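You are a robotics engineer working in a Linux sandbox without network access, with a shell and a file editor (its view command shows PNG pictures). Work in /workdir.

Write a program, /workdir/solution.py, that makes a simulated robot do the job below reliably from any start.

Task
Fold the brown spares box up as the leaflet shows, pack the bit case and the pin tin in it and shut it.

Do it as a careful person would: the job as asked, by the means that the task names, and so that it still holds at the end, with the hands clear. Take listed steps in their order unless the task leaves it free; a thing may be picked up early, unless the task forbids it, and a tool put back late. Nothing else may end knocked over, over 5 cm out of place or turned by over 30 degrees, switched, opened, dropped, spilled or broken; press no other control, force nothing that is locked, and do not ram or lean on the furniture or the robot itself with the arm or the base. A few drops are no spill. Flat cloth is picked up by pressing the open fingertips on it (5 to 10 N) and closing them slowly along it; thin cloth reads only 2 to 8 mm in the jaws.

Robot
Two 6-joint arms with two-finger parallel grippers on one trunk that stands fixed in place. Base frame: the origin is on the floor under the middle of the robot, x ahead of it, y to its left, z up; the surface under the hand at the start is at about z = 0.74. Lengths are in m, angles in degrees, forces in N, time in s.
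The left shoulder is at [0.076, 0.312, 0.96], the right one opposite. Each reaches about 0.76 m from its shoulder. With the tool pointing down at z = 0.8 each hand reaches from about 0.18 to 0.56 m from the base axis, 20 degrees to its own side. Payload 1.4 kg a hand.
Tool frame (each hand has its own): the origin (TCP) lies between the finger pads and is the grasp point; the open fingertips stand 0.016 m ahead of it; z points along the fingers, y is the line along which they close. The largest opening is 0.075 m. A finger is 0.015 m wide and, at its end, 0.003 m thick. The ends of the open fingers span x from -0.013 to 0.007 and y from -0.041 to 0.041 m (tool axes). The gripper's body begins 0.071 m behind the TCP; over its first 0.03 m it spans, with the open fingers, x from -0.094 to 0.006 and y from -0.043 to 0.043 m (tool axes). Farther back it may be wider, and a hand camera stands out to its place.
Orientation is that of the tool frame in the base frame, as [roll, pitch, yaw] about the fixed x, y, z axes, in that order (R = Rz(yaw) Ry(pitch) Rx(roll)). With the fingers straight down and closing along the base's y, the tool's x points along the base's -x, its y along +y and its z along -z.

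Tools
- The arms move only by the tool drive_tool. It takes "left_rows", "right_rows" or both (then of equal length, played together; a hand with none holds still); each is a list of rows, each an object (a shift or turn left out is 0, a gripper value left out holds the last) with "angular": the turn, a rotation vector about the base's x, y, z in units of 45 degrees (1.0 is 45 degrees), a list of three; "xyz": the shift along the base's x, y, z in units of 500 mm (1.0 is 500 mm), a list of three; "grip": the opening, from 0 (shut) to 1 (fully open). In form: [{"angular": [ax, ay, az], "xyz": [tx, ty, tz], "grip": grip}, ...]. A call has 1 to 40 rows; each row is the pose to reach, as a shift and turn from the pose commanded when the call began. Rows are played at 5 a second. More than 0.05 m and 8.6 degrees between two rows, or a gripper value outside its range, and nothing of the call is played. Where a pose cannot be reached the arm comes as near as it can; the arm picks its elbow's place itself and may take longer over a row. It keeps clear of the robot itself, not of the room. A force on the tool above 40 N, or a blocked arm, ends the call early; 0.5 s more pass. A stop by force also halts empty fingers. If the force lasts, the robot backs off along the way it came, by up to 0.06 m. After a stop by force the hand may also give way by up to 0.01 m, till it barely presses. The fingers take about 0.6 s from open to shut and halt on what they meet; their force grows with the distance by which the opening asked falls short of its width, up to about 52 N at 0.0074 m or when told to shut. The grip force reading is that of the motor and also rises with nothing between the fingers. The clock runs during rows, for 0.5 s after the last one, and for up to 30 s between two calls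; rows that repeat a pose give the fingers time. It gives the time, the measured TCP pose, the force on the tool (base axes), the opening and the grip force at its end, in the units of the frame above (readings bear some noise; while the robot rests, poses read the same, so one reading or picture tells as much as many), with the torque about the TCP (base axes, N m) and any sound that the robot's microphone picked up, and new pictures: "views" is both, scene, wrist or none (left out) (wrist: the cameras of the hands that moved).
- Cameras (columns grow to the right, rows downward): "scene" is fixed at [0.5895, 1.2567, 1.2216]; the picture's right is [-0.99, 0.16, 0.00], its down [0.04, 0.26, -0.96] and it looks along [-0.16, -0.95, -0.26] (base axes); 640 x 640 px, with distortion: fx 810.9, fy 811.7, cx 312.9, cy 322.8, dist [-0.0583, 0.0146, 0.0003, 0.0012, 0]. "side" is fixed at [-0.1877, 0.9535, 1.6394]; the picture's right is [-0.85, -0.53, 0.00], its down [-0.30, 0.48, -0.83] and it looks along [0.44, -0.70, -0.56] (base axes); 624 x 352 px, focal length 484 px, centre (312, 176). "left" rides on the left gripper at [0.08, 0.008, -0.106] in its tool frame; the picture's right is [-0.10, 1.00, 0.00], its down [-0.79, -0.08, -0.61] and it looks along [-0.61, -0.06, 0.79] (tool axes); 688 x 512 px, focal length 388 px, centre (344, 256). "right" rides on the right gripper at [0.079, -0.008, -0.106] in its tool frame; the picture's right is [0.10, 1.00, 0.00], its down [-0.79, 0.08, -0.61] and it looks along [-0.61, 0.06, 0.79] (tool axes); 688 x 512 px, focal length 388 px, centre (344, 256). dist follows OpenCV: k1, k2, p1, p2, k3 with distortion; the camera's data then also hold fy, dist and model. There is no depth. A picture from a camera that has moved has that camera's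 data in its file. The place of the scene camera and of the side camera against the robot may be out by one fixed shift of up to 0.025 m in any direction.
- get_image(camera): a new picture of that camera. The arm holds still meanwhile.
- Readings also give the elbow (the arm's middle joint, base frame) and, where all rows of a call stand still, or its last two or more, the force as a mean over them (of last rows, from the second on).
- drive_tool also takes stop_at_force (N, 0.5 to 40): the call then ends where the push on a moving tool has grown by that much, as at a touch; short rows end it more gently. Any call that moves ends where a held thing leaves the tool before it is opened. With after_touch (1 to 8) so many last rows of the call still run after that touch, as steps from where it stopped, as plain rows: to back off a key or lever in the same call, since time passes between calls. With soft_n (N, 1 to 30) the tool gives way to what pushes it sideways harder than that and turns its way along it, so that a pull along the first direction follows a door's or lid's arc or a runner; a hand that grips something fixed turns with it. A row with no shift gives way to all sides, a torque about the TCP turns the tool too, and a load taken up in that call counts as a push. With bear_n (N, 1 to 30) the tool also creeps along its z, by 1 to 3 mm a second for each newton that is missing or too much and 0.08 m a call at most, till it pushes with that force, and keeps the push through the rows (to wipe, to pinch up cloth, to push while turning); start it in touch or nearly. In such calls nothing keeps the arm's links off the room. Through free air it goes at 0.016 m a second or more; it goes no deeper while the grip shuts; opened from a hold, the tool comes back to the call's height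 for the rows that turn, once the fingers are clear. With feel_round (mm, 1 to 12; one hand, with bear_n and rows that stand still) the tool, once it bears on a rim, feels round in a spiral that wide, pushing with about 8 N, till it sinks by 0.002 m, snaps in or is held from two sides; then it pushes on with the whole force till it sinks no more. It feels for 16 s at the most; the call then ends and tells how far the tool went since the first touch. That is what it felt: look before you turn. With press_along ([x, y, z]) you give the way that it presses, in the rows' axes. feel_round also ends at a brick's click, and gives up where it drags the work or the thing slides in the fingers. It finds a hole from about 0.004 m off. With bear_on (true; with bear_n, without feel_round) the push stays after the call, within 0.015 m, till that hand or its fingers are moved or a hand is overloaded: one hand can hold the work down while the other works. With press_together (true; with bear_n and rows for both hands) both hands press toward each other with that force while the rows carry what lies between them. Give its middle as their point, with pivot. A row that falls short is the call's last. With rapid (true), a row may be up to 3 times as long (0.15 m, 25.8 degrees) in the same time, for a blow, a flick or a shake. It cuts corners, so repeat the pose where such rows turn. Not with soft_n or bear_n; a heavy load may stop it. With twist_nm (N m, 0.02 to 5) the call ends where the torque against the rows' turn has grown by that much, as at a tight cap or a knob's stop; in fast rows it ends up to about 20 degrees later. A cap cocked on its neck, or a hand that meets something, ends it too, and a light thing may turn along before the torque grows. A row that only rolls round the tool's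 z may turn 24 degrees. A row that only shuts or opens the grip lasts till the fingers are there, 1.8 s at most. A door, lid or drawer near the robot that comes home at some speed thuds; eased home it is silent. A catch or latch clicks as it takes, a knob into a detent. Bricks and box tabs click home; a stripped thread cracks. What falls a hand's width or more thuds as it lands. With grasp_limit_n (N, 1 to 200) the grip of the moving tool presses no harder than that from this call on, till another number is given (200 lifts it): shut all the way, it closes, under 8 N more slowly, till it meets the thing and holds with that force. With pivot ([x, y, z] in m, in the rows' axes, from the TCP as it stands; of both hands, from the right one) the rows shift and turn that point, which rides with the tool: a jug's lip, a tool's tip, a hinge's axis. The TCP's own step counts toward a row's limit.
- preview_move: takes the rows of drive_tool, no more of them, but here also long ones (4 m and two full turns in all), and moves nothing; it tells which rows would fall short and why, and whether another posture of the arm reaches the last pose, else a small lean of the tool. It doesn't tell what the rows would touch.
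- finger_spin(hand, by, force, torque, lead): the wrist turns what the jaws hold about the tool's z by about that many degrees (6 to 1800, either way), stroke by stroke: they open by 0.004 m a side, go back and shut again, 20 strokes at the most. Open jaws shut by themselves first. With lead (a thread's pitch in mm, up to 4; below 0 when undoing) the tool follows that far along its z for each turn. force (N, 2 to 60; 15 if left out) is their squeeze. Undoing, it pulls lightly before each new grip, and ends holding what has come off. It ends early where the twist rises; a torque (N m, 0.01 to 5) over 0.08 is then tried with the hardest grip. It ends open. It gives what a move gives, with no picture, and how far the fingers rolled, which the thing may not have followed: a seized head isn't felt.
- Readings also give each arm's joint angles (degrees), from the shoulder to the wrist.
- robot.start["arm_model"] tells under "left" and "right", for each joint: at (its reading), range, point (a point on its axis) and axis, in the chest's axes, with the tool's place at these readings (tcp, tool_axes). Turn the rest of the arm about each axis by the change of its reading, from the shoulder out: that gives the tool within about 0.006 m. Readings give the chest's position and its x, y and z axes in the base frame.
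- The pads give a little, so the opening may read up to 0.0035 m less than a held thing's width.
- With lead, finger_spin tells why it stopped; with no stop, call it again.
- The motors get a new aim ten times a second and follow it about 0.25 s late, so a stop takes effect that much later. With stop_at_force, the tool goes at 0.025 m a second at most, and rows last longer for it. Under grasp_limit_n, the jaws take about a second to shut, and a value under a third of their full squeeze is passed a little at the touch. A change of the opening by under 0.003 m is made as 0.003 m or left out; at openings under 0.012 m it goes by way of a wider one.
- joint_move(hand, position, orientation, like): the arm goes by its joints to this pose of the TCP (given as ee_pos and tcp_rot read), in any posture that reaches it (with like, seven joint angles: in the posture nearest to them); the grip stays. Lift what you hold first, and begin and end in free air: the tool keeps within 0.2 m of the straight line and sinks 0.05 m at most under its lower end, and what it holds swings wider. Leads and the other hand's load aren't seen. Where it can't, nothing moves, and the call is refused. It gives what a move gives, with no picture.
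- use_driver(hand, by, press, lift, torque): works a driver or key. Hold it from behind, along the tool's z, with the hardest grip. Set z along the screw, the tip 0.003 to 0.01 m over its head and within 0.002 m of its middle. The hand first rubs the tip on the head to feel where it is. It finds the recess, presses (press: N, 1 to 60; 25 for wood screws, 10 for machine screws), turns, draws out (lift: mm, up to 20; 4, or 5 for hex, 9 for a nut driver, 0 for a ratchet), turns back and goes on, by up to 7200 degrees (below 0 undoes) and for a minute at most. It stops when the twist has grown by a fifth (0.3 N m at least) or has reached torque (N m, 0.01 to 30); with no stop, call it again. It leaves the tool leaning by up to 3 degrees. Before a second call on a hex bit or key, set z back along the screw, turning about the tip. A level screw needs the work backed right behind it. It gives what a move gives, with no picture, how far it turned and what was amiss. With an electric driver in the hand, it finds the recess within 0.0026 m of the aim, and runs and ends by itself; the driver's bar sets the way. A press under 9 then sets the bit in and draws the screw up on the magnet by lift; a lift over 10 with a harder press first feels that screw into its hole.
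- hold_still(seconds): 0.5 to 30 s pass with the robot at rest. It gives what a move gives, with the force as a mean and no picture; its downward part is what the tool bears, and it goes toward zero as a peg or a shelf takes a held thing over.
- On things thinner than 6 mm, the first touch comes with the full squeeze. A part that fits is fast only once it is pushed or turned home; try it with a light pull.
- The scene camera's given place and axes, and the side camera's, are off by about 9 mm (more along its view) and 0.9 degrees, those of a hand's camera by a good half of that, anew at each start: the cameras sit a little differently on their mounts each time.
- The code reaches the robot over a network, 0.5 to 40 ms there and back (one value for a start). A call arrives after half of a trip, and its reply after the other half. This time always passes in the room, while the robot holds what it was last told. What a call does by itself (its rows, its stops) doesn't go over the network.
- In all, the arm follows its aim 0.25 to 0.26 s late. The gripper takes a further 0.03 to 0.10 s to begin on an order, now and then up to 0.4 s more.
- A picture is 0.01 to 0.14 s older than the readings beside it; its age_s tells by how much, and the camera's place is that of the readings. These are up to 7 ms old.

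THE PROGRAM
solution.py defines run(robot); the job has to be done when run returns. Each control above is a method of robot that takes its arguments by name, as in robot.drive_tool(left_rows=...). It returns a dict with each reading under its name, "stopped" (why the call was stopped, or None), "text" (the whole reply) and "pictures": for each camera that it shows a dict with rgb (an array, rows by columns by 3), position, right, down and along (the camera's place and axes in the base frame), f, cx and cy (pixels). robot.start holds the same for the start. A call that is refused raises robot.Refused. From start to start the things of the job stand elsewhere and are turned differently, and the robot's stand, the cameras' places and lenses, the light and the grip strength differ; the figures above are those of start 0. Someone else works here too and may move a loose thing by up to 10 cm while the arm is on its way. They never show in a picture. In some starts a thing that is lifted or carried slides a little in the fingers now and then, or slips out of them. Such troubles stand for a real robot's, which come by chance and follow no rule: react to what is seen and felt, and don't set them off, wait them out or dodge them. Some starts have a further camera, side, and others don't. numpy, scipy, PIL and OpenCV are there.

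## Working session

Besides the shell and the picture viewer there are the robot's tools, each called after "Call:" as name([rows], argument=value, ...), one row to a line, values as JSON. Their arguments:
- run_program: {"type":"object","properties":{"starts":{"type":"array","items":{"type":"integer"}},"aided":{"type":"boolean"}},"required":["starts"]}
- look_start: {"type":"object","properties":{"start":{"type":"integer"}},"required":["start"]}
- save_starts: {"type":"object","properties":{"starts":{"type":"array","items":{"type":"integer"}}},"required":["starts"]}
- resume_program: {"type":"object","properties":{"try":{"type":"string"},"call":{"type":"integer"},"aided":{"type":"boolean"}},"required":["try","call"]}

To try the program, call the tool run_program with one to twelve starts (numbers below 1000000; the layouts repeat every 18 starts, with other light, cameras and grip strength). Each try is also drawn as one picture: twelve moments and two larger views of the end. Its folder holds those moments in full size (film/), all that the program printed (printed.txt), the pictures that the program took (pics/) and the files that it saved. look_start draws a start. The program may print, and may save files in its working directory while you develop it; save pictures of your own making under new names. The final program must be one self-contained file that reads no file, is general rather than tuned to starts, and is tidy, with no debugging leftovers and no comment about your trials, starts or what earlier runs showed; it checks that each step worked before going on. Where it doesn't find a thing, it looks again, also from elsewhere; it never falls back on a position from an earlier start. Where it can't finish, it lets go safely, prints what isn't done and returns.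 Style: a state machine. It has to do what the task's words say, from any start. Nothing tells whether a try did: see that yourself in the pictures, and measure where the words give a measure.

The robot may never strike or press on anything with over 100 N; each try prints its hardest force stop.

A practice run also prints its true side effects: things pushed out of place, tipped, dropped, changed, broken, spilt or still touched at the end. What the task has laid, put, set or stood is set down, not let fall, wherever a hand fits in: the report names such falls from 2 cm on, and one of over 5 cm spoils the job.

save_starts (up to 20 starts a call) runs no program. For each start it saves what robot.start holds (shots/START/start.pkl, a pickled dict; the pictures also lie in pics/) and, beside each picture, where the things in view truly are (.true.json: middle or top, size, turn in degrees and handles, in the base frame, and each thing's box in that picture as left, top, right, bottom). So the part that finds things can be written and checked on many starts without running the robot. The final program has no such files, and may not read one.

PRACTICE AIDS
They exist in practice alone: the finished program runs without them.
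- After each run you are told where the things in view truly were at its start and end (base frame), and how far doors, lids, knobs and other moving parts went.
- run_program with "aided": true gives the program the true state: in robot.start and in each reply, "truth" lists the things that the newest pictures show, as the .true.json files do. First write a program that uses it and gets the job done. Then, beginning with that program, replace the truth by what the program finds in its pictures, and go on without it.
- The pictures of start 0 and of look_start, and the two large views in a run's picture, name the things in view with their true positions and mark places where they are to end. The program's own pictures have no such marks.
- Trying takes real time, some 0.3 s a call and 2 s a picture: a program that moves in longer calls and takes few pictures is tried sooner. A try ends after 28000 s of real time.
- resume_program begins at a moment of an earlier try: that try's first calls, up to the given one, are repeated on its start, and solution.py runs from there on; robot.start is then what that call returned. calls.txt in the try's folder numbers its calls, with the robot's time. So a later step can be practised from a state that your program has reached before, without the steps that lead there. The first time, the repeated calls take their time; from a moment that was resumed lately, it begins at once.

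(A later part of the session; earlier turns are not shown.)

Call:
run_program(starts=[130,131,132,134,135,136,137,138,151,156,139,169], aided=true)

```text
start 130: the program ran to its end; ended at 782 s after 397 calls; force stops 0; side effects: none; picture: runs/114_start130/film.png
truly, at the start (base frame, m): brown spares box middle [0.465, -0.073, 0.741], turned -85.0 degrees; bit case middle [0.621, -0.22, 0.749], turned -168.0 degrees; brown spares box inside top [0.466, -0.073, 0.743], turned -85.0 degrees; pin tin middle [0.529, 0.251, 0.749], turned -38.0 degrees; brown spares box inner wall middle [0.333, -0.085, 0.741], turned to 0.0 degrees (shut 90.0, open 0.0); brown spares box wall top middle [0.357, -0.083, 0.741], turned to -0.0 degrees (shut 90.0, open 0.0); brown spares box right front ear middle [0.39, -0.194, 0.741], turned to -0.0 degrees (shut 90.0, open 0.0); brown spares box front wall middle [0.382, -0.081, 0.741], turned to -0.0 degrees (shut 90.0, open 0.0); brown spares box right side middle [0.475, -0.186, 0.741], turned to 0.0 degrees (shut 90.0, open 0.0); brown spares box left front ear middle [0.37, 0.031, 0.741], turned to -0.0 degrees (shut 90.0, open 0.0); brown spares box left side middle [0.454, 0.039, 0.741], turned to 0.0 degrees (shut 90.0, open 0.0); brown spares box right back ear middle [0.557, -0.179, 0.741], turned to 0.0 degrees (shut 90.0, open 0.0); brown spares box back wall middle [0.548, -0.066, 0.741], turned to -0.0 degrees (shut 90.0, open 0.0); brown spares box left back ear middle [0.537, 0.046, 0.741], turned to 0.0 degrees (shut 90.0, open 0.0); brown spares box right lid wing middle [0.637, -0.161, 0.741], turned to 0.0 degrees (shut 90.0, open 0.0); brown spares box lid middle [0.625, -0.059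, 0.741], turned to -0.0 degrees (shut 90.0, open 0.0)
truly, at the end (base frame, m): brown spares box middle [0.341, 0.104, 0.741], turned -83.0 degrees; bit case middle [0.709, -0.251, 0.749], turned -174.0 degrees; brown spares box inside top [0.343, 0.104, 0.743], turned -83.0 degrees; pin tin middle [0.354, 0.392, 0.749], turned 18.0 degrees; brown spares box left lid wing middle [0.425, 0.201, 0.831], turned to 95.6 degrees (shut 90.0, open 0.0); brown spares box left side middle [0.33, 0.194, 0.763], turned to 91.2 degrees (shut 90.0, open 0.0); brown spares box left front ear middle [0.275, 0.16, 0.762], turned to 89.6 degrees (shut 90.0, open 0.0); brown spares box lid flap middle [0.452, 0.118, 0.89], turned to 61.9 degrees (shut 90.0, open 0.0); brown spares box wall top middle [0.283, 0.097, 0.785], turned to 76.8 degrees (shut 90.0, open 0.0); brown spares box left back ear middle [0.39, 0.177, 0.762], turned to 91.2 degrees (shut 90.0, open 0.0); brown spares box inner wall middle [0.287, 0.097, 0.765], turned to 102.0 degrees (shut 90.0, open 0.0); brown spares box front wall middle [0.28, 0.096, 0.763], turned to 89.5 degrees (shut 90.0, open 0.0); brown spares box lid middle [0.45, 0.118, 0.824], turned to 34.4 degrees (shut 90.0, open 0.0); brown spares box back wall middle [0.419, 0.114, 0.755], turned to 40.2 degrees (shut 90.0, open 0.0); brown spares box right front ear middle [0.291, 0.032, 0.764], turned to 89.5 degrees (shut 90.0, open 0.0); brown spares box right lid wing middle [0.446, 0.031, 0.83], turned to 94.7 degrees (shut 90.0, open 0.0)
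truly, parts that move: brown spares box inner wall turns from 90 (shut) to 0 (open) degrees: 0 at the start, 0 to 109.7 on the way, 102 at the end; brown spares box wall top turns from 90 (shut) to 0 (open) degrees: -0 at the start, -0 to 86.8 on the way, 76.8 at the end; brown spares box right front ear turns from 90 (shut) to 0 (open) degrees: -0 at the start, -4.4 to 154 on the way, 89.5 at the end; brown spares box front wall turns from 90 (shut) to 0 (open) degrees: -0 at the start, -0 to 91.3 on the way, 89.5 at the end; brown spares box right side turns from 90 (shut) to 0 (open) degrees: 0 at the start, -0.1 to 136.5 on the way, 88.5 at the end; brown spares box left front ear turns from 90 (shut) to 0 (open) degrees: -0 at the start, -3.1 to 150.7 on the way, 89.6 at the end; brown spares box left side turns from 90 (shut) to 0 (open) degrees: 0 at the start, -0.2 to 135.9 on the way, 91.2 at the end; brown spares box right back ear turns from 90 (shut) to 0 (open) degrees: 0 at the start, -4.4 to 163.6 on the way, 91.7 at the end
calls 397 real 1219 troubles 8 Not done: pack the bit case; pack the pin tin; shut the lid

start 131: the program ran to its end; ended at 725 s after 353 calls; force stops 0; side effects: none; picture: runs/114_start131/film.png
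truly, at the start (base frame, m): brown spares box middle [0.348, -0.004, 0.741], turned -66.0 degrees; bit case middle [0.534, -0.186, 0.749], turned 158.0 degrees; brown spares box inside top [0.35, -0.003, 0.743], turned -66.0 degrees; pin tin middle [0.512, 0.21, 0.749], turned -118.0 degrees; box leaflet middle [0.539, -0.505, 0.873], turned -90.0 degrees; brown spares box right front ear middle [0.317, -0.142, 0.741], turned to -0.0 degrees (shut 90.0, open 0.0); brown spares box left lid wing middle [0.455, 0.157, 0.741], turned to 0.0 degrees (shut 90.0, open 0.0); brown spares box left back ear middle [0.377, 0.133, 0.741], turned to 0.0 degrees (shut 90.0, open 0.0)
truly, at the end (base frame, m): brown spares box middle [0.33, 0.1, 0.741], turned -83.0 degrees; bit case middle [0.337, 0.065, 0.752], turned -171.0 degrees; brown spares box inside top [0.332, 0.1, 0.743], turned -83.0 degrees; brown spares box left lid wing middle [0.325, 0.186, 0.767], turned to 93.3 degrees (shut 90.0, open 0.0); brown spares box left side middle [0.32, 0.191, 0.763], turned to 91.3 degrees (shut 90.0, open 0.0); brown spares box left front ear middle [0.265, 0.157, 0.762], turned to 89.6 degrees (shut 90.0, open 0.0); brown spares box wall top middle [0.272, 0.093, 0.785], turned to 77.8 degrees (shut 90.0, open 0.0); brown spares box left back ear middle [0.381, 0.173, 0.762], turned to 89.4 degrees (shut 90.0, open 0.0); brown spares box lid middle [0.337, 0.101, 0.783], turned to 94.6 degrees (shut 90.0, open 0.0); brown spares box inner wall middle [0.276, 0.094, 0.765], turned to 101.0 degrees (shut 90.0, open 0.0); brown spares box lid flap middle [0.28, 0.094, 0.764], turned to 85.0 degrees (shut 90.0, open 0.0); brown spares box front wall middle [0.269, 0.093,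 0.763], turned to 89.5 degrees (shut 90.0, open 0.0); brown spares box back wall middle [0.392, 0.107, 0.763], turned to 87.2 degrees (shut 90.0, open 0.0); box leaflet middle [0.539, -0.505, 0.873], turned -90.0 degrees; brown spares box right front ear middle [0.28, 0.029, 0.763], turned to 89.6 degrees (shut 90.0, open 0.0); brown spares box right lid wing middle [0.345, 0.014, 0.767], turned to 89.6 degrees (shut 90.0, open 0.0)
truly, parts that move: brown spares box right front ear turns from 90 (shut) to 0 (open) degrees: -0 at the start, -3.5 to 154.5 on the way, 89.6 at the end; brown spares box left lid wing turns from 90 (shut) to 0 (open) degrees: 0 at the start, -0.5 to 166.6 on the way, 93.3 at the end; brown spares box left back ear turns from 90 (shut) to 0 (open) degrees: 0 at the start, -1.7 to 163.4 on the way, 89.4 at the end; brown spares box left side turns from 90 (shut) to 0 (open) degrees: 0 at the start, -0.1 to 135.1 on the way, 91.3 at the end; brown spares box right side turns from 90 (shut) to 0 (open) degrees: 0 at the start, 0 to 136.1 on the way, 89.6 at the end; brown spares box left front ear turns from 90 (shut) to 0 (open) degrees: -0 at the start, -1.7 to 150.8 on the way, 89.6 at the end; brown spares box inner wall turns from 90 (shut) to 0 (open) degrees: 0 at the start, 0 to 110.8 on the way, 101 at the end; brown spares box wall top turns from 90 (shut) to 0 (open) degrees: -0 at the start, -0 to 87.4 on the way, 77.8 at the end
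calls 353 real 1165 troubles 0 The box is folded, packed and shut.

start 132: the program ran to its end; ended at 772 s after 374 calls; force stops 0; side effects: none; picture: runs/114_start132/film.png
truly, at the start (base frame, m): brown spares box middle [0.332, -0.014, 0.741], turned -87.0 degrees; bit case middle [0.641, -0.097, 0.749], turned -43.0 degrees; brown spares box inside top [0.334, -0.014, 0.743], turned -87.0 degrees; pin tin middle [0.457, 0.258, 0.749], turned -36.0 degrees; brown spares box right side middle [0.337, -0.127, 0.741], turned to 0.0 degrees (shut 90.0, open 0.0); brown spares box right front ear middle [0.252, -0.131, 0.741], turned to -0.0 degrees (shut 90.0, open 0.0); brown spares box right back ear middle [0.42, -0.123, 0.741], turned to 0.0 degrees (shut 90.0, open 0.0); brown spares box front wall middle [0.249, -0.018, 0.741], turned to -0.0 degrees (shut 90.0, open 0.0); brown spares box wall top middle [0.224, -0.019, 0.741], turned to -0.0 degrees (shut 90.0, open 0.0); brown spares box inner wall middle [0.2, -0.02, 0.741], turned to 0.0 degrees (shut 90.0, open 0.0); brown spares box back wall middle [0.415, -0.01, 0.741], turned to -0.0 degrees (shut 90.0, open 0.0); brown spares box right lid wing middle [0.5, -0.109, 0.741], turned to 0.0 degrees (shut 90.0, open 0.0); brown spares box lid middle [0.493, -0.007, 0.741], turned to -0.0 degrees (shut 90.0, open 0.0); brown spares box left side middle [0.327, 0.099, 0.741], turned to 0.0 degrees (shut 90.0, open 0.0); brown spares box left front ear middle [0.242, 0.095, 0.741], turned to -0.0 degrees (shut 90.0, open 0.0); brown spares box left back ear middle [0.409, 0.102, 0.741], turned to 0.0 degrees (shut 90.0, open 0.0)
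truly, at the end (base frame, m): brown spares box middle [0.342, 0.102, 0.741], turned -85.0 degrees; brown spares box inside top [0.344, 0.102, 0.743], turned -85.0 degrees; pin tin middle [0.337, 0.139, 0.752], turned 5.0 degrees; brown spares box left side middle [0.333, 0.193, 0.763], turned to 90.5 degrees (shut 90.0, open 0.0); brown spares box left lid wing middle [0.339, 0.188, 0.767], turned to 93.5 degrees (shut 90.0, open 0.0); brown spares box left front ear middle [0.278, 0.16, 0.763], turned to 89.6 degrees (shut 90.0, open 0.0); brown spares box wall top middle [0.284, 0.096, 0.785], turned to 77.2 degrees (shut 90.0, open 0.0); brown spares box left back ear middle [0.394, 0.174, 0.763], turned to 89.4 degrees (shut 90.0, open 0.0); brown spares box lid middle [0.349, 0.102, 0.783], turned to 94.7 degrees (shut 90.0, open 0.0); brown spares box inner wall middle [0.287, 0.097, 0.765], turned to 101.6 degrees (shut 90.0, open 0.0); brown spares box front wall middle [0.28, 0.096, 0.763], turned to 89.5 degrees (shut 90.0, open 0.0); brown spares box lid flap middle [0.292, 0.097, 0.764], turned to 84.8 degrees (shut 90.0, open 0.0); brown spares box back wall middle [0.404, 0.108, 0.763], turned to 87.2 degrees (shut 90.0, open 0.0); box leaflet middle [0.559, -0.41, 0.873], turned -100.0 degrees; brown spares box right front ear middle [0.29, 0.032, 0.763], turned to 89.6 degrees (shut 90.0, open 0.0); brown spares box right back ear middle [0.406, 0.04, 0.763], turned to 89.3 degrees (shut 90.0, open 0.0)
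truly, parts that move: brown spares box right side turns from 90 (shut) to 0 (open) degrees: 0 at the start, 0 to 136.4 on the way, 89.5 at the end; brown spares box right front ear turns from 90 (shut) to 0 (open) degrees: -0 at the start, -4.2 to 153.1 on the way, 89.6 at the end; brown spares box right back ear turns from 90 (shut) to 0 (open) degrees: 0 at the start, -4.2 to 160 on the way, 89.3 at the end; brown spares box front wall turns from 90 (shut) to 0 (open) degrees: -0 at the start, -0 to 91.4 on the way, 89.5 at the end; brown spares box wall top turns from 90 (shut) to 0 (open) degrees: -0 at the start, -0 to 84 on the way, 77.2 at the end; brown spares box inner wall turns from 90 (shut) to 0 (open) degrees: 0 at the start, 0 to 109.9 on the way, 101.6 at the end; brown spares box back wall turns from 90 (shut) to 0 (open) degrees: -0 at the start, -0.8 to 90.6 on the way, 87.2 at the end; brown spares box right lid wing turns from 90 (shut) to 0 (open) degrees: 0 at the start, 0 to 163.5 on the way, 90.5 at the end
calls 374 real 1247 troubles 0 The box is folded, packed and shut.

start 134: the program ran to its end; ended at 781 s after 380 calls; force stops 0; side effects: none; picture: runs/114_start134/film.png
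truly, at the start (base frame, m): brown spares box middle [0.364, -0.104, 0.741], turned -73.0 degrees; bit case middle [0.421, -0.27, 0.749], turned -177.0 degrees; brown spares box inside top [0.366, -0.104, 0.743], turned -73.0 degrees; pin tin middle [0.326, 0.193, 0.749], turned 176.0 degrees; brown spares box left side middle [0.33, 0.004, 0.741], turned to 0.0 degrees (shut 90.0, open 0.0); brown spares box left back ear middle [0.409, 0.028, 0.741], turned to 0.0 degrees (shut 90.0, open 0.0); brown spares box left front ear middle [0.249, -0.022, 0.741], turned to -0.0 degrees (shut 90.0, open 0.0); box leaflet middle [0.492, -0.604, 0.873], turned -87.0 degrees; brown spares box left lid wing middle [0.49, 0.043, 0.741], turned to 0.0 degrees (shut 90.0, open 0.0); brown spares box back wall middle [0.444, -0.079, 0.741], turned to -0.0 degrees (shut 90.0, open 0.0); brown spares box front wall middle [0.285, -0.129, 0.741], turned to -0.0 degrees (shut 90.0, open 0.0); brown spares box wall top middle [0.261, -0.137, 0.741], turned to -0.0 degrees (shut 90.0, open 0.0); brown spares box lid middle [0.518, -0.056, 0.741], turned to -0.0 degrees (shut 90.0, open 0.0); brown spares box inner wall middle [0.238, -0.144, 0.741], turned to 0.0 degrees (shut 90.0, open 0.0); brown spares box lid flap middle [0.588, -0.034, 0.741], turned to 0.0 degrees (shut 90.0, open 0.0); brown spares box right side middle [0.398, -0.212, 0.741], turned to 0.0 degrees (shut 90.0, open 0.0)
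truly, at the end (base frame, m): brown spares box middle [0.335, 0.103, 0.741], turned -85.0 degrees; bit case middle [0.34, 0.067, 0.752], turned -174.0 degrees; pin tin middle [0.334, 0.14, 0.752], turned -175.0 degrees; brown spares box left lid wing middle [0.331, 0.189, 0.768], turned to 92.8 degrees (shut 90.0, open 0.0); brown spares box left side middle [0.326, 0.194, 0.763], turned to 91.4 degrees (shut 90.0, open 0.0); brown spares box wall top middle [0.276, 0.097, 0.785], turned to 76.2 degrees (shut 90.0, open 0.0); brown spares box left back ear middle [0.386, 0.175, 0.762], turned to 89.4 degrees (shut 90.0, open 0.0); brown spares box lid middle [0.342, 0.104, 0.784], turned to 93.8 degrees (shut 90.0, open 0.0); brown spares box lid flap middle [0.285, 0.098, 0.765], turned to 85.7 degrees (shut 90.0, open 0.0); brown spares box inner wall middle [0.28, 0.098, 0.765], turned to 102.6 degrees (shut 90.0, open 0.0); brown spares box front wall middle [0.273, 0.097, 0.763], turned to 89.5 degrees (shut 90.0, open 0.0); brown spares box back wall middle [0.397, 0.109, 0.763], turned to 87.1 degrees (shut 90.0, open 0.0); brown spares box right front ear middle [0.282, 0.033, 0.763], turned to 89.6 degrees (shut 90.0, open 0.0); brown spares box right lid wing middle [0.347, 0.017, 0.768], turned to 91.6 degrees (shut 90.0, open 0.0); brown spares box right back ear middle [0.399, 0.041, 0.763], turned to 89.3 degrees (shut 90.0, open 0.0); brown spares box right side middle [0.343, 0.012, 0.763], turned to 89.3 degrees (shut 90.0, open 0.0)
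truly, parts that move: brown spares box left side turns from 90 (shut) to 0 (open) degrees: 0 at the start, -0.2 to 136.1 on the way, 91.4 at the end; brown spares box left back ear turns from 90 (shut) to 0 (open) degrees: 0 at the start, -3.5 to 161.3 on the way, 89.4 at the end; brown spares box left front ear turns from 90 (shut) to 0 (open) degrees: -0 at the start, -3.5 to 152.1 on the way, 89.6 at the end; brown spares box left lid wing turns from 90 (shut) to 0 (open) degrees: 0 at the start, -0.7 to 165.6 on the way, 92.8 at the end; brown spares box back wall turns from 90 (shut) to 0 (open) degrees: -0 at the start, -0.6 to 90.6 on the way, 87.1 at the end; brown spares box front wall turns from 90 (shut) to 0 (open) degrees: -0 at the start, -0 to 91.3 on the way, 89.5 at the end; brown spares box wall top turns from 90 (shut) to 0 (open) degrees: -0 at the start, -0 to 84.8 on the way, 76.2 at the end; brown spares box lid turns from 90 (shut) to 0 (open) degrees: -0 at the start, -0.1 to 93.8 on the way, 93.8 at the end
calls 380 real 1222 troubles 0 The box is folded, packed and shut.

start 135: the program ran to its end; ended at 899 s after 456 calls; force stops 4, the hardest at 40 N; side effects: none; picture: runs/114_start135/film.png
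truly, at the start (base frame, m): brown spares box middle [0.481, -0.033, 0.741], turned -76.0 degrees; bit case middle [0.406, -0.235, 0.749], turned -4.0 degrees; brown spares box inside top [0.482, -0.032, 0.743], turned -76.0 degrees; pin tin middle [0.521, 0.17, 0.749], turned 159.0 degrees; box leaflet middle [0.586, -0.56, 0.873], turned -91.0 degrees; brown spares box right front ear middle [0.425, -0.163, 0.741], turned to -0.0 degrees (shut 90.0, open 0.0)
truly, at the end (base frame, m): brown spares box middle [0.333, 0.106, 0.741], turned -82.0 degrees; bit case middle [0.341, 0.071, 0.752], turned 8.0 degrees; brown spares box inside top [0.334, 0.107, 0.743], turned -82.0 degrees; pin tin middle [0.324, 0.144, 0.752], turned -174.0 degrees; brown spares box left side middle [0.32, 0.197, 0.763], turned to 89.4 degrees (shut 90.0, open 0.0); brown spares box left lid wing middle [0.326, 0.192, 0.767], turned to 95.6 degrees (shut 90.0, open 0.0); brown spares box left front ear middle [0.266, 0.163, 0.763], turned to 89.5 degrees (shut 90.0, open 0.0); brown spares box wall top middle [0.275, 0.099, 0.785], turned to 79.1 degrees (shut 90.0, open 0.0); brown spares box left back ear middle [0.382, 0.181, 0.763], turned to 89.3 degrees (shut 90.0, open 0.0); brown spares box lid middle [0.34, 0.107, 0.783], turned to 94.3 degrees (shut 90.0, open 0.0); brown spares box inner wall middle [0.279, 0.099, 0.765], turned to 99.8 degrees (shut 90.0, open 0.0); brown spares box lid flap middle [0.283, 0.1, 0.764], turned to 85.3 degrees (shut 90.0, open 0.0); brown spares box front wall middle [0.272, 0.098, 0.763], turned to 89.4 degrees (shut 90.0, open 0.0); brown spares box back wall middle [0.395, 0.115, 0.763], turned to 87.3 degrees (shut 90.0, open 0.0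); brown spares box right front ear middle [0.284, 0.035, 0.763], turned to 89.5 degrees (shut 90.0, open 0.0); brown spares box right lid wing middle [0.349, 0.021, 0.767], turned to 91.4 degrees (shut 90.0, open 0.0)
truly, parts that move: brown spares box right front ear turns from 90 (shut) to 0 (open) degrees: -0 at the start, -4.9 to 155.3 on the way, 89.5 at the end; brown spares box inner wall turns from 90 (shut) to 0 (open) degrees: 0 at the start, 0 to 110.8 on the way, 99.8 at the end; brown spares box wall top turns from 90 (shut) to 0 (open) degrees: -0 at the start, -0 to 89.3 on the way, 79.1 at the end; brown spares box left front ear turns from 90 (shut) to 0 (open) degrees: -0 at the start, -3.7 to 151.8 on the way, 89.5 at the end; brown spares box front wall turns from 90 (shut) to 0 (open) degrees: -0 at the start, -0 to 91.3 on the way, 89.4 at the end; brown spares box right side turns from 90 (shut) to 0 (open) degrees: 0 at the start, -0.1 to 136.8 on the way, 89.4 at the end; brown spares box left side turns from 90 (shut) to 0 (open) degrees: 0 at the start, -0.2 to 136.2 on the way, 89.4 at the end; brown spares box left back ear turns from 90 (shut) to 0 (open) degrees: 0 at the start, -3.7 to 164.7 on the way, 89.3 at the end
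calls 456 real 1396 troubles 8 The box is folded, packed and shut.

start 136: the program ran to its end; ended at 750 s after 372 calls; force stops 0; side effects: none; picture: runs/114_start136/film.png
truly, at the start (base frame, m): brown spares box middle [0.317, -0.077, 0.741], turned -65.0 degrees; bit case middle [0.457, -0.245, 0.749], turned -25.0 degrees; brown spares box inside top [0.319, -0.076, 0.743], turned -65.0 degrees; pin tin middle [0.342, 0.172, 0.749], turned 87.0 degrees; brown spares box right front ear middle [0.287, -0.215, 0.741], turned to -0.0 degrees (shut 90.0, open 0.0); brown spares box left back ear middle [0.344, 0.06, 0.741], turned to 0.0 degrees (shut 90.0, open 0.0); brown spares box right side middle [0.365, -0.18, 0.741], turned to 0.0 degrees (shut 90.0, open 0.0); brown spares box left side middle [0.269, 0.026, 0.741], turned to 0.0 degrees (shut 90.0, open 0.0); brown spares box left lid wing middle [0.423, 0.085, 0.741], turned to 0.0 degrees (shut 90.0, open 0.0); brown spares box front wall middle [0.241, -0.112, 0.741], turned to -0.0 degrees (shut 90.0, open 0.0); brown spares box wall top middle [0.219, -0.122, 0.741], turned to -0.0 degrees (shut 90.0, open 0.0); brown spares box right back ear middle [0.439, -0.145, 0.741], turned to 0.0 degrees (shut 90.0, open 0.0); brown spares box inner wall middle [0.197, -0.133, 0.741], turned to 0.0 degrees (shut 90.0, open 0.0); brown spares box back wall middle [0.393, -0.042, 0.741], turned to -0.0 degrees (shut 90.0, open 0.0); brown spares box left front ear middle [0.192, -0.01, 0.741], turned to -0.0 degrees (shut 90.0, open 0.0); brown spares box lid middle [0.463, -0.009, 0.741], turned to -0.0 degrees (shut 90.0, open 0.0)
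truly, at the end (base frame, m): brown spares box middle [0.347, 0.104, 0.741], turned -84.0 degrees; bit case middle [0.351, 0.068, 0.752], turned 7.0 degrees; brown spares box inside top [0.349, 0.104, 0.743], turned -84.0 degrees; pin tin middle [0.343, 0.14, 0.752], turned 5.0 degrees; brown spares box left side middle [0.338, 0.195, 0.763], turned to 91.4 degrees (shut 90.0, open 0.0); brown spares box left lid wing middle [0.343, 0.19, 0.766], turned to 94.7 degrees (shut 90.0, open 0.0); brown spares box wall top middle [0.289, 0.098, 0.785], turned to 78.1 degrees (shut 90.0, open 0.0); brown spares box left back ear middle [0.399, 0.176, 0.762], turned to 89.4 degrees (shut 90.0, open 0.0); brown spares box lid middle [0.354, 0.105, 0.782], turned to 95.1 degrees (shut 90.0, open 0.0); brown spares box inner wall middle [0.293, 0.099, 0.765], turned to 100.8 degrees (shut 90.0, open 0.0); brown spares box front wall middle [0.286, 0.098, 0.763], turned to 89.5 degrees (shut 90.0, open 0.0); brown spares box lid flap middle [0.297, 0.099, 0.763], turned to 84.4 degrees (shut 90.0, open 0.0); box leaflet middle [0.494, -0.524, 0.873], turned -105.0 degrees; brown spares box back wall middle [0.409, 0.111, 0.763], turned to 87.2 degrees (shut 90.0, open 0.0); brown spares box right lid wing middle [0.361, 0.018, 0.766], turned to 88.6 degrees (shut 90.0, open 0.0); brown spares box right back ear middle [0.412, 0.043, 0.763], turned to 89.7 degrees (shut 90.0, open 0.0)
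truly, parts that move: brown spares box right front ear turns from 90 (shut) to 0 (open) degrees: -0 at the start, -4.4 to 157.8 on the way, 89.6 at the end; brown spares box left back ear turns from 90 (shut) to 0 (open) degrees: 0 at the start, -2.6 to 160.7 on the way, 89.4 at the end; brown spares box right side turns from 90 (shut) to 0 (open) degrees: 0 at the start, -0.1 to 136.5 on the way, 89.6 at the end; brown spares box left side turns from 90 (shut) to 0 (open) degrees: 0 at the start, -0.1 to 135.7 on the way, 91.4 at the end; brown spares box left lid wing turns from 90 (shut) to 0 (open) degrees: 0 at the start, -0.8 to 169.6 on the way, 94.7 at the end; brown spares box front wall turns from 90 (shut) to 0 (open) degrees: -0 at the start, -0 to 91.4 on the way, 89.5 at the end; brown spares box wall top turns from 90 (shut) to 0 (open) degrees: -0 at the start, -0 to 83.9 on the way, 78.1 at the end; brown spares box right back ear turns from 90 (shut) to 0 (open) degrees: 0 at the start, -4.4 to 162.3 on the way, 89.7 at the end
calls 372 real 1143 troubles 0 The box is folded, packed and shut.

start 137: the program ran to its end; ended at 839 s after 401 calls; force stops 0; side effects: none; picture: runs/114_start137/film.png
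truly, at the start (base frame, m): brown spares box middle [0.457, 0.059, 0.741], turned 163.0 degrees; bit case middle [0.609, -0.18, 0.749], turned 4.0 degrees; brown spares box inside top [0.456, 0.057, 0.743], turned 163.0 degrees; pin tin middle [0.635, 0.152, 0.749], turned 112.0 degrees; brown spares box right side middle [0.349, 0.092, 0.741], turned to 0.0 degrees (shut 90.0, open 0.0); brown spares box right front ear middle [0.375, 0.174, 0.741], turned to -0.0 degrees (shut 90.0, open 0.0); brown spares box right back ear middle [0.325, 0.013, 0.741], turned to 0.0 degrees (shut 90.0, open 0.0); brown spares box front wall middle [0.482, 0.138, 0.741], turned to -0.0 degrees (shut 90.0, open 0.0); brown spares box wall top middle [0.489, 0.162, 0.741], turned to -0.0 degrees (shut 90.0, open 0.0); brown spares box right lid wing middle [0.31, -0.067, 0.741], turned to 0.0 degrees (shut 90.0, open 0.0); brown spares box back wall middle [0.432, -0.021, 0.741], turned to -0.0 degrees (shut 90.0, open 0.0); brown spares box inner wall middle [0.496, 0.185, 0.741], turned to 0.0 degrees (shut 90.0, open 0.0); brown spares box lid middle [0.409, -0.095, 0.741], turned to -0.0 degrees (shut 90.0, open 0.0); brown spares box left side middle [0.565, 0.025, 0.741], turned to 0.0 degrees (shut 90.0, open 0.0); brown spares box left front ear middle [0.59, 0.106, 0.741], turned to -0.0 degrees (shut 90.0, open 0.0); brown spares box left back ear middle [0.54, -0.054, 0.741], turned to 0.0 degrees (shut 90.0, open 0.0)
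truly, at the end (base frame, m): brown spares box middle [0.328, 0.108, 0.741], turned -85.0 degrees; bit case middle [0.332, 0.076, 0.752], turned 5.0 degrees; brown spares box inside top [0.33, 0.108, 0.743], turned -85.0 degrees; pin tin middle [0.322, 0.147, 0.752], turned 5.0 degrees; brown spares box left side middle [0.32, 0.199, 0.763], turned to 89.8 degrees (shut 90.0, open 0.0); brown spares box left lid wing middle [0.325, 0.195, 0.766], turned to 90.8 degrees (shut 90.0, open 0.0); brown spares box left front ear middle [0.264, 0.167, 0.763], turned to 89.6 degrees (shut 90.0, open 0.0); brown spares box wall top middle [0.27, 0.103, 0.785], turned to 76.1 degrees (shut 90.0, open 0.0); brown spares box left back ear middle [0.38, 0.181, 0.763], turned to 89.3 degrees (shut 90.0, open 0.0); brown spares box lid middle [0.335, 0.109, 0.782], turned to 95.4 degrees (shut 90.0, open 0.0); brown spares box inner wall middle [0.274, 0.103, 0.765], turned to 102.6 degrees (shut 90.0, open 0.0); brown spares box front wall middle [0.267, 0.102, 0.763], turned to 89.5 degrees (shut 90.0, open 0.0); brown spares box lid flap middle [0.278, 0.104, 0.762], turned to 84.2 degrees (shut 90.0, open 0.0); brown spares box back wall middle [0.391, 0.114, 0.763], turned to 87.2 degrees (shut 90.0, open 0.0); brown spares box right front ear middle [0.276, 0.039, 0.763], turned to 89.6 degrees (shut 90.0, open 0.0); brown spares box right lid wing middle [0.341, 0.022, 0.766], turned to 91.5 degrees (shut 90.0, open 0.0)
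truly, parts that move: brown spares box right side turns from 90 (shut) to 0 (open) degrees: 0 at the start, 0 to 137.6 on the way, 89.7 at the end; brown spares box right front ear turns from 90 (shut) to 0 (open) degrees: -0 at the start, -6.7 to 157.6 on the way, 89.6 at the end; brown spares box right back ear turns from 90 (shut) to 0 (open) degrees: 0 at the start, -6.7 to 162.4 on the way, 89.3 at the end; brown spares box front wall turns from 90 (shut) to 0 (open) degrees: -0 at the start, -0.2 to 91.5 on the way, 89.5 at the end; brown spares box wall top turns from 90 (shut) to 0 (open) degrees: -0 at the start, -0.2 to 81.1 on the way, 76.1 at the end; brown spares box right lid wing turns from 90 (shut) to 0 (open) degrees: 0 at the start, 0 to 165.9 on the way, 91.5 at the end; brown spares box back wall turns from 90 (shut) to 0 (open) degrees: -0 at the start, -0.7 to 90.6 on the way, 87.2 at the end; brown spares box inner wall turns from 90 (shut) to 0 (open) degrees: 0 at the start, 0 to 110.1 on the way, 102.6 at the end
calls 401 real 1296 troubles 0 The box is folded, packed and shut.

start 138: the program ran to its end; ended at 732 s after 353 calls; force stops 0; side effects: none; picture: runs/114_start138/film.png
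truly, at the start (base frame, m): brown spares box middle [0.295, 0.058, 0.741], turned -96.0 degrees; bit case middle [0.466, -0.145, 0.749], turned 157.0 degrees; brown spares box inside top [0.297, 0.058, 0.743], turned -96.0 degrees; pin tin middle [0.35, 0.321, 0.749], turned 86.0 degrees; box leaflet middle [0.426, -0.421, 0.873], turned -83.0 degrees; brown spares box left side middle [0.307, 0.17, 0.741], turned to 0.0 degrees (shut 90.0, open 0.0); brown spares box left front ear middle [0.222, 0.179, 0.741], turned to -0.0 degrees (shut 90.0, open 0.0); brown spares box left back ear middle [0.389, 0.162, 0.741], turned to 0.0 degrees (shut 90.0, open 0.0); brown spares box left lid wing middle [0.469, 0.143, 0.741], turned to 0.0 degrees (shut 90.0, open 0.0); brown spares box front wall middle [0.212, 0.066, 0.741], turned to -0.0 degrees (shut 90.0, open 0.0); brown spares box back wall middle [0.378, 0.049, 0.741], turned to -0.0 degrees (shut 90.0, open 0.0); brown spares box wall top middle [0.188, 0.069, 0.741], turned to -0.0 degrees (shut 90.0, open 0.0); brown spares box inner wall middle [0.163, 0.072, 0.741], turned to 0.0 degrees (shut 90.0, open 0.0); brown spares box lid middle [0.456, 0.041, 0.741], turned to -0.0 degrees (shut 90.0, open 0.0); brown spares box right side middle [0.284, -0.055, 0.741], turned to 0.0 degrees (shut 90.0, open 0.0); brown spares box lid flap middle [0.529, 0.034, 0.741], turned to 0.0 degrees (shut 90.0, open 0.0)
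truly, at the end (base frame, m): brown spares box middle [0.337, 0.106, 0.741], turned -84.0 degrees; bit case middle [0.343, 0.074, 0.752], turned -173.0 degrees; brown spares box inside top [0.339, 0.106, 0.743], turned -84.0 degrees; pin tin middle [0.335, 0.143, 0.752], turned 6.0 degrees; box leaflet middle [0.426, -0.421, 0.873], turned -83.0 degrees; brown spares box left side middle [0.327, 0.196, 0.763], turned to 91.4 degrees (shut 90.0, open 0.0); brown spares box left lid wing middle [0.332, 0.192, 0.766], turned to 93.9 degrees (shut 90.0, open 0.0); brown spares box left front ear middle [0.272, 0.163, 0.762], turned to 89.6 degrees (shut 90.0, open 0.0); brown spares box wall top middle [0.279, 0.099, 0.785], turned to 78.1 degrees (shut 90.0, open 0.0); brown spares box left back ear middle [0.388, 0.179, 0.762], turned to 89.5 degrees (shut 90.0, open 0.0); brown spares box lid middle [0.344, 0.107, 0.782], turned to 95.0 degrees (shut 90.0, open 0.0); brown spares box inner wall middle [0.283, 0.1, 0.765], turned to 100.7 degrees (shut 90.0, open 0.0); brown spares box front wall middle [0.276, 0.099, 0.763], turned to 89.5 degrees (shut 90.0, open 0.0); brown spares box lid flap middle [0.287, 0.1, 0.763], turned to 84.6 degrees (shut 90.0, open 0.0); brown spares box back wall middle [0.399, 0.113, 0.763], turned to 87.2 degrees (shut 90.0, open 0.0); brown spares box right front ear middle [0.286, 0.035, 0.763], turned to 89.6 degrees (shut 90.0, open 0.0)
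truly, parts that move: brown spares box left side turns from 90 (shut) to 0 (open) degrees: 0 at the start, -0.1 to 136.2 on the way, 91.4 at the end; brown spares box left front ear turns from 90 (shut) to 0 (open) degrees: -0 at the start, -3.7 to 153.4 on the way, 89.6 at the end; brown spares box left back ear turns from 90 (shut) to 0 (open) degrees: 0 at the start, -3.7 to 161.4 on the way, 89.5 at the end; brown spares box left lid wing turns from 90 (shut) to 0 (open) degrees: 0 at the start, -0.8 to 166.8 on the way, 93.9 at the end; brown spares box front wall turns from 90 (shut) to 0 (open) degrees: -0 at the start, -0 to 91.2 on the way, 89.5 at the end; brown spares box back wall turns from 90 (shut) to 0 (open) degrees: -0 at the start, -0.7 to 90.1 on the way, 87.2 at the end; brown spares box wall top turns from 90 (shut) to 0 (open) degrees: -0 at the start, -0 to 88.6 on the way, 78.1 at the end; brown spares box inner wall turns from 90 (shut) to 0 (open) degrees: 0 at the start, 0 to 109.4 on the way, 100.7 at the end
calls 353 real 1134 troubles 0 The box is folded, packed and shut.

start 151: the program ran to its end; ended at 821 s after 399 calls; force stops 0; side effects: none; picture: runs/114_start151/film.png
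truly, at the start (base frame, m): brown spares box middle [0.336, 0.039, 0.741], turned -94.0 degrees; bit case middle [0.237, -0.151, 0.749], turned 40.0 degrees; brown spares box inside top [0.338, 0.039, 0.743], turned -94.0 degrees; pin tin middle [0.475, 0.345, 0.749], turned -90.0 degrees; brown spares box right front ear middle [0.243, -0.067, 0.741], turned to -0.0 degrees (shut 90.0, open 0.0); brown spares box right side middle [0.328, -0.074, 0.741], turned to 0.0 degrees (shut 90.0, open 0.0); brown spares box front wall middle [0.253, 0.046, 0.741], turned to -0.0 degrees (shut 90.0, open 0.0); brown spares box wall top middle [0.229, 0.048, 0.741], turned to -0.0 degrees (shut 90.0, open 0.0); brown spares box inner wall middle [0.204, 0.05, 0.741], turned to 0.0 degrees (shut 90.0, open 0.0); brown spares box right back ear middle [0.41, -0.08, 0.741], turned to 0.0 degrees (shut 90.0, open 0.0); brown spares box back wall middle [0.419, 0.033, 0.741], turned to -0.0 degrees (shut 90.0, open 0.0); brown spares box right lid wing middle [0.492, -0.076, 0.741], turned to 0.0 degrees (shut 90.0, open 0.0); brown spares box left front ear middle [0.26, 0.159, 0.741], turned to -0.0 degrees (shut 90.0, open 0.0); brown spares box left side middle [0.345, 0.152, 0.741], turned to 0.0 degrees (shut 90.0, open 0.0); brown spares box lid middle [0.497, 0.027, 0.741], turned to -0.0 degrees (shut 90.0, open 0.0); brown spares box left back ear middle [0.428, 0.145, 0.741], turned to 0.0 degrees (shut 90.0, open 0.0)
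truly, at the end (base frame, m): brown spares box middle [0.339, 0.11, 0.741], turned -83.0 degrees; bit case middle [0.342, 0.074, 0.752], turned 7.0 degrees; brown spares box inside top [0.341, 0.11, 0.743], turned -83.0 degrees; pin tin middle [0.337, 0.148, 0.752], turned -174.0 degrees; brown spares box left side middle [0.328, 0.201, 0.763], turned to 90.0 degrees (shut 90.0, open 0.0); brown spares box left lid wing middle [0.334, 0.196, 0.766], turned to 93.3 degrees (shut 90.0, open 0.0); brown spares box left front ear middle [0.274, 0.167, 0.763], turned to 89.6 degrees (shut 90.0, open 0.0); box leaflet middle [0.504, -0.356, 0.873], turned -89.0 degrees; brown spares box wall top middle [0.281, 0.103, 0.785], turned to 77.8 degrees (shut 90.0, open 0.0); brown spares box left back ear middle [0.389, 0.183, 0.763], turned to 89.4 degrees (shut 90.0, open 0.0); brown spares box lid middle [0.346, 0.111, 0.782], turned to 94.9 degrees (shut 90.0, open 0.0); brown spares box inner wall middle [0.285, 0.104, 0.765], turned to 101.1 degrees (shut 90.0, open 0.0); brown spares box front wall middle [0.278, 0.103, 0.763], turned to 89.5 degrees (shut 90.0, open 0.0); brown spares box lid flap middle [0.289, 0.104, 0.763], turned to 84.6 degrees (shut 90.0, open 0.0); brown spares box back wall middle [0.401, 0.117, 0.763], turned to 87.2 degrees (shut 90.0, open 0.0); brown spares box right front ear middle [0.288, 0.039, 0.763], turned to 89.6 degrees (shut 90.0, open 0.0)
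truly, parts that move: brown spares box right front ear turns from 90 (shut) to 0 (open) degrees: -0 at the start, -4.4 to 160.9 on the way, 89.6 at the end; brown spares box right side turns from 90 (shut) to 0 (open) degrees: 0 at the start, 0 to 136.5 on the way, 89.6 at the end; brown spares box front wall turns from 90 (shut) to 0 (open) degrees: -0 at the start, -0 to 91.3 on the way, 89.5 at the end; brown spares box wall top turns from 90 (shut) to 0 (open) degrees: -0 at the start, -0 to 88.5 on the way, 77.8 at the end; brown spares box inner wall turns from 90 (shut) to 0 (open) degrees: 0 at the start, 0 to 110.8 on the way, 101.1 at the end; brown spares box right back ear turns from 90 (shut) to 0 (open) degrees: 0 at the start, -4.4 to 163.5 on the way, 89.7 at the end; brown spares box back wall turns from 90 (shut) to 0 (open) degrees: -0 at the start, -0.6 to 90.6 on the way, 87.2 at the end; brown spares box right lid wing turns from 90 (shut) to 0 (open) degrees: 0 at the start, 0 to 167.3 on the way, 92.6 at the end
calls 399 real 1261 troubles 0 The box is folded, packed and shut.

start 156: the program ran to its end; ended at 782 s after 380 calls; force stops 0; side effects: none; picture: runs/114_start156/film.png
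truly, at the start (base frame, m): brown spares box middle [0.295, 0.058, 0.741], turned -96.0 degrees; bit case middle [0.466, -0.145, 0.749], turned 157.0 degrees; brown spares box inside top [0.297, 0.058, 0.743], turned -96.0 degrees; pin tin middle [0.35, 0.321, 0.749], turned 86.0 degrees; box leaflet middle [0.427, -0.421, 0.873], turned -83.0 degrees; brown spares box left side middle [0.307, 0.17, 0.741], turned to 0.0 degrees (shut 90.0, open 0.0); brown spares box left back ear middle [0.389, 0.162, 0.741], turned to 0.0 degrees (shut 90.0, open 0.0); brown spares box left front ear middle [0.222, 0.179, 0.741], turned to -0.0 degrees (shut 90.0, open 0.0); brown spares box left lid wing middle [0.469, 0.143, 0.741], turned to 0.0 degrees (shut 90.0, open 0.0); brown spares box back wall middle [0.378, 0.049, 0.741], turned to -0.0 degrees (shut 90.0, open 0.0); brown spares box front wall middle [0.212, 0.066, 0.741], turned to -0.0 degrees (shut 90.0, open 0.0); brown spares box wall top middle [0.188, 0.069, 0.741], turned to -0.0 degrees (shut 90.0, open 0.0); brown spares box inner wall middle [0.163, 0.072, 0.741], turned to 0.0 degrees (shut 90.0, open 0.0); brown spares box lid middle [0.456, 0.041, 0.741], turned to -0.0 degrees (shut 90.0, open 0.0); brown spares box lid flap middle [0.529, 0.034, 0.741], turned to 0.0 degrees (shut 90.0, open 0.0); brown spares box right side middle [0.284, -0.055, 0.741], turned to 0.0 degrees (shut 90.0, open 0.0)
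truly, at the end (base frame, m): brown spares box middle [0.337, 0.109, 0.741], turned -83.0 degrees; bit case middle [0.339, 0.07, 0.752], turned -173.0 degrees; brown spares box inside top [0.338, 0.109, 0.743], turned -83.0 degrees; pin tin middle [0.332, 0.145, 0.752], turned 6.0 degrees; box leaflet middle [0.427, -0.421, 0.873], turned -83.0 degrees; brown spares box left lid wing middle [0.331, 0.195, 0.769], turned to 93.6 degrees (shut 90.0, open 0.0); brown spares box left side middle [0.326, 0.2, 0.763], turned to 89.1 degrees (shut 90.0, open 0.0); brown spares box left front ear middle [0.271, 0.166, 0.763], turned to 89.5 degrees (shut 90.0, open 0.0); brown spares box wall top middle [0.279, 0.102, 0.785], turned to 77.7 degrees (shut 90.0, open 0.0); brown spares box left back ear middle [0.386, 0.183, 0.763], turned to 89.8 degrees (shut 90.0, open 0.0); brown spares box lid middle [0.344, 0.11, 0.784], turned to 92.9 degrees (shut 90.0, open 0.0); brown spares box lid flap middle [0.287, 0.103, 0.767], turned to 86.7 degrees (shut 90.0, open 0.0); brown spares box inner wall middle [0.282, 0.102, 0.765], turned to 101.1 degrees (shut 90.0, open 0.0); brown spares box front wall middle [0.275, 0.101, 0.763], turned to 89.5 degrees (shut 90.0, open 0.0); brown spares box back wall middle [0.399, 0.117, 0.763], turned to 87.3 degrees (shut 90.0, open 0.0); brown spares box right front ear middle [0.287, 0.038, 0.763], turned to 89.5 degrees (shut 90.0, open 0.0)
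truly, parts that move: brown spares box left side turns from 90 (shut) to 0 (open) degrees: 0 at the start, -0.1 to 136.2 on the way, 89.1 at the end; brown spares box left back ear turns from 90 (shut) to 0 (open) degrees: 0 at the start, -3.7 to 160.2 on the way, 89.8 at the end; brown spares box left front ear turns from 90 (shut) to 0 (open) degrees: -0 at the start, -3.7 to 151.2 on the way, 89.5 at the end; brown spares box left lid wing turns from 90 (shut) to 0 (open) degrees: 0 at the start, -1 to 168 on the way, 93.6 at the end; brown spares box back wall turns from 90 (shut) to 0 (open) degrees: -0 at the start, -0.7 to 90.6 on the way, 87.3 at the end; brown spares box front wall turns from 90 (shut) to 0 (open) degrees: -0 at the start, -0 to 91.3 on the way, 89.5 at the end; brown spares box wall top turns from 90 (shut) to 0 (open) degrees: -0 at the start, -0 to 82.5 on the way, 77.7 at the end; brown spares box inner wall turns from 90 (shut) to 0 (open) degrees: 0 at the start, 0 to 110.4 on the way, 101.1 at the end
calls 380 real 1222 troubles 0 The box is folded, packed and shut.

start 139: the program ran to its end; ended at 776 s after 381 calls; force stops 1, the hardest at 40 N; side effects: none; picture: runs/114_start139/film.png
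truly, at the start (base frame, m): brown spares box middle [0.371, 0.125, 0.741], turned -70.0 degrees; bit case middle [0.317, -0.242, 0.749], turned 148.0 degrees; brown spares box inside top [0.373, 0.125, 0.743], turned -70.0 degrees; pin tin middle [0.371, 0.335, 0.749], turned 25.0 degrees; brown spares box right front ear middle [0.33, -0.011, 0.741], turned to -0.0 degrees (shut 90.0, open 0.0); brown spares box inner wall middle [0.247, 0.079, 0.741], turned to 0.0 degrees (shut 90.0, open 0.0); brown spares box wall top middle [0.27, 0.087, 0.741], turned to -0.0 degrees (shut 90.0, open 0.0); brown spares box front wall middle [0.293, 0.096, 0.741], turned to -0.0 degrees (shut 90.0, open 0.0); brown spares box left side middle [0.332, 0.231, 0.741], turned to 0.0 degrees (shut 90.0, open 0.0); brown spares box left front ear middle [0.252, 0.201, 0.741], turned to -0.0 degrees (shut 90.0, open 0.0); brown spares box right side middle [0.41, 0.019, 0.741], turned to 0.0 degrees (shut 90.0, open 0.0); brown spares box left back ear middle [0.409, 0.259, 0.741], turned to 0.0 degrees (shut 90.0, open 0.0); brown spares box back wall middle [0.449, 0.154, 0.741], turned to -0.0 degrees (shut 90.0, open 0.0); brown spares box right back ear middle [0.488, 0.047, 0.741], turned to 0.0 degrees (shut 90.0, open 0.0); brown spares box left lid wing middle [0.489, 0.278, 0.741], turned to 0.0 degrees (shut 90.0, open 0.0); brown spares box lid middle [0.522, 0.181, 0.741], turned to -0.0 degrees (shut 90.0, open 0.0)
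truly, at the end (base frame, m): brown spares box middle [0.334, 0.11, 0.741], turned -82.0 degrees; bit case middle [0.343, 0.077, 0.752], turned -172.0 degrees; brown spares box inside top [0.336, 0.11, 0.743], turned -82.0 degrees; pin tin middle [0.33, 0.147, 0.752], turned 9.0 degrees; brown spares box left side middle [0.321, 0.201, 0.763], turned to 89.5 degrees (shut 90.0, open 0.0); brown spares box left lid wing middle [0.326, 0.196, 0.766], turned to 93.6 degrees (shut 90.0, open 0.0); brown spares box left front ear middle [0.267, 0.166, 0.763], turned to 89.5 degrees (shut 90.0, open 0.0); brown spares box wall top middle [0.276, 0.102, 0.785], turned to 79.6 degrees (shut 90.0, open 0.0); brown spares box left back ear middle [0.382, 0.185, 0.763], turned to 89.4 degrees (shut 90.0, open 0.0); brown spares box lid middle [0.341, 0.111, 0.782], turned to 94.5 degrees (shut 90.0, open 0.0); brown spares box inner wall middle [0.28, 0.102, 0.765], turned to 99.3 degrees (shut 90.0, open 0.0); brown spares box front wall middle [0.273, 0.101, 0.763], turned to 89.4 degrees (shut 90.0, open 0.0); brown spares box lid flap middle [0.284, 0.103, 0.763], turned to 85.2 degrees (shut 90.0, open 0.0); brown spares box back wall middle [0.396, 0.119, 0.763], turned to 87.7 degrees (shut 90.0, open 0.0); box leaflet middle [0.543, -0.431, 0.873], turned -92.0 degrees; brown spares box right back ear middle [0.401, 0.052, 0.763], turned to 90.4 degrees (shut 90.0, open 0.0)
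truly, parts that move: brown spares box right front ear turns from 90 (shut) to 0 (open) degrees: -0 at the start, -4.3 to 155 on the way, 89.5 at the end; brown spares box inner wall turns from 90 (shut) to 0 (open) degrees: 0 at the start, 0 to 109.2 on the way, 99.3 at the end; brown spares box wall top turns from 90 (shut) to 0 (open) degrees: -0 at the start, -0 to 89.6 on the way, 79.6 at the end; brown spares box front wall turns from 90 (shut) to 0 (open) degrees: -0 at the start, -0 to 91.4 on the way, 89.4 at the end; brown spares box left side turns from 90 (shut) to 0 (open) degrees: 0 at the start, -0.1 to 135.9 on the way, 89.5 at the end; brown spares box left front ear turns from 90 (shut) to 0 (open) degrees: -0 at the start, -3.1 to 150.8 on the way, 89.5 at the end; brown spares box right side turns from 90 (shut) to 0 (open) degrees: 0 at the start, -0.1 to 136.4 on the way, 89.5 at the end; brown spares box left back ear turns from 90 (shut) to 0 (open) degrees: 0 at the start, -3.1 to 161.1 on the way, 89.4 at the end
calls 381 real 1194 troubles 2 The box is folded, packed and shut.

start 169: the program ran to its end; ended at 823 s after 401 calls; force stops 1, the hardest at 40 N; side effects: none; picture: runs/114_start169/film.png
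truly, at the start (base frame, m): brown spares box middle [0.336, 0.039, 0.741], turned -94.0 degrees; bit case middle [0.237, -0.151, 0.749], turned 40.0 degrees; brown spares box inside top [0.338, 0.039, 0.743], turned -94.0 degrees; pin tin middle [0.475, 0.345, 0.749], turned -90.0 degrees; brown spares box right front ear middle [0.243, -0.067, 0.741], turned to -0.0 degrees (shut 90.0, open 0.0); brown spares box right side middle [0.328, -0.074, 0.741], turned to 0.0 degrees (shut 90.0, open 0.0); brown spares box front wall middle [0.253, 0.046, 0.741], turned to -0.0 degrees (shut 90.0, open 0.0); brown spares box wall top middle [0.229, 0.048, 0.741], turned to -0.0 degrees (shut 90.0, open 0.0); brown spares box inner wall middle [0.204, 0.05, 0.741], turned to 0.0 degrees (shut 90.0, open 0.0); brown spares box right back ear middle [0.41, -0.08, 0.741], turned to 0.0 degrees (shut 90.0, open 0.0); brown spares box left front ear middle [0.26, 0.159, 0.741], turned to -0.0 degrees (shut 90.0, open 0.0); brown spares box back wall middle [0.419, 0.033, 0.741], turned to -0.0 degrees (shut 90.0, open 0.0); brown spares box left side middle [0.345, 0.152, 0.741], turned to 0.0 degrees (shut 90.0, open 0.0); brown spares box left back ear middle [0.428, 0.145, 0.741], turned to 0.0 degrees (shut 90.0, open 0.0); brown spares box right lid wing middle [0.492, -0.076, 0.741], turned to 0.0 degrees (shut 90.0, open 0.0); brown spares box lid middle [0.497, 0.027, 0.741], turned to -0.0 degrees (shut 90.0, open 0.0)
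truly, at the end (base frame, m): brown spares box middle [0.34, 0.113, 0.741], turned -82.0 degrees; bit case middle [0.348, 0.08, 0.752], turned 8.0 degrees; brown spares box inside top [0.342, 0.113, 0.743], turned -82.0 degrees; pin tin middle [0.337, 0.151, 0.752], turned -172.0 degrees; brown spares box left lid wing middle [0.333, 0.199, 0.767], turned to 92.5 degrees (shut 90.0, open 0.0); brown spares box left side middle [0.328, 0.204, 0.763], turned to 89.3 degrees (shut 90.0, open 0.0); brown spares box left front ear middle [0.274, 0.169, 0.763], turned to 89.5 degrees (shut 90.0, open 0.0); box leaflet middle [0.499, -0.35, 0.873], turned -88.0 degrees; brown spares box wall top middle [0.282, 0.105, 0.785], turned to 78.1 degrees (shut 90.0, open 0.0); brown spares box left back ear middle [0.389, 0.188, 0.763], turned to 89.7 degrees (shut 90.0, open 0.0); brown spares box lid middle [0.347, 0.114, 0.783], turned to 94.0 degrees (shut 90.0, open 0.0); brown spares box inner wall middle [0.286, 0.106, 0.765], turned to 100.7 degrees (shut 90.0, open 0.0); brown spares box lid flap middle [0.291, 0.106, 0.765], turned to 85.5 degrees (shut 90.0, open 0.0); brown spares box front wall middle [0.279, 0.105, 0.763], turned to 89.5 degrees (shut 90.0, open 0.0); brown spares box back wall middle [0.402, 0.122, 0.763], turned to 87.2 degrees (shut 90.0, open 0.0); brown spares box right front ear middle [0.291, 0.041, 0.763], turned to 89.5 degrees (shut 90.0, open 0.0)
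truly, parts that move: brown spares box right front ear turns from 90 (shut) to 0 (open) degrees: -0 at the start, -5.3 to 152.7 on the way, 89.5 at the end; brown spares box right side turns from 90 (shut) to 0 (open) degrees: 0 at the start, 0 to 137 on the way, 89.3 at the end; brown spares box front wall turns from 90 (shut) to 0 (open) degrees: -0 at the start, -0 to 91.4 on the way, 89.5 at the end; brown spares box wall top turns from 90 (shut) to 0 (open) degrees: -0 at the start, -0 to 88.8 on the way, 78.1 at the end; brown spares box inner wall turns from 90 (shut) to 0 (open) degrees: 0 at the start, 0 to 109.1 on the way, 100.7 at the end; brown spares box right back ear turns from 90 (shut) to 0 (open) degrees: 0 at the start, -5.3 to 161.1 on the way, 89.7 at the end; brown spares box left front ear turns from 90 (shut) to 0 (open) degrees: -0 at the start, -4.8 to 155 on the way, 89.5 at the end; brown spares box back wall turns from 90 (shut) to 0 (open) degrees: -0 at the start, -0.7 to 88.9 on the way, 87.2 at the end
calls 401 real 1299 troubles 3 The box is folded, packed and shut.
```

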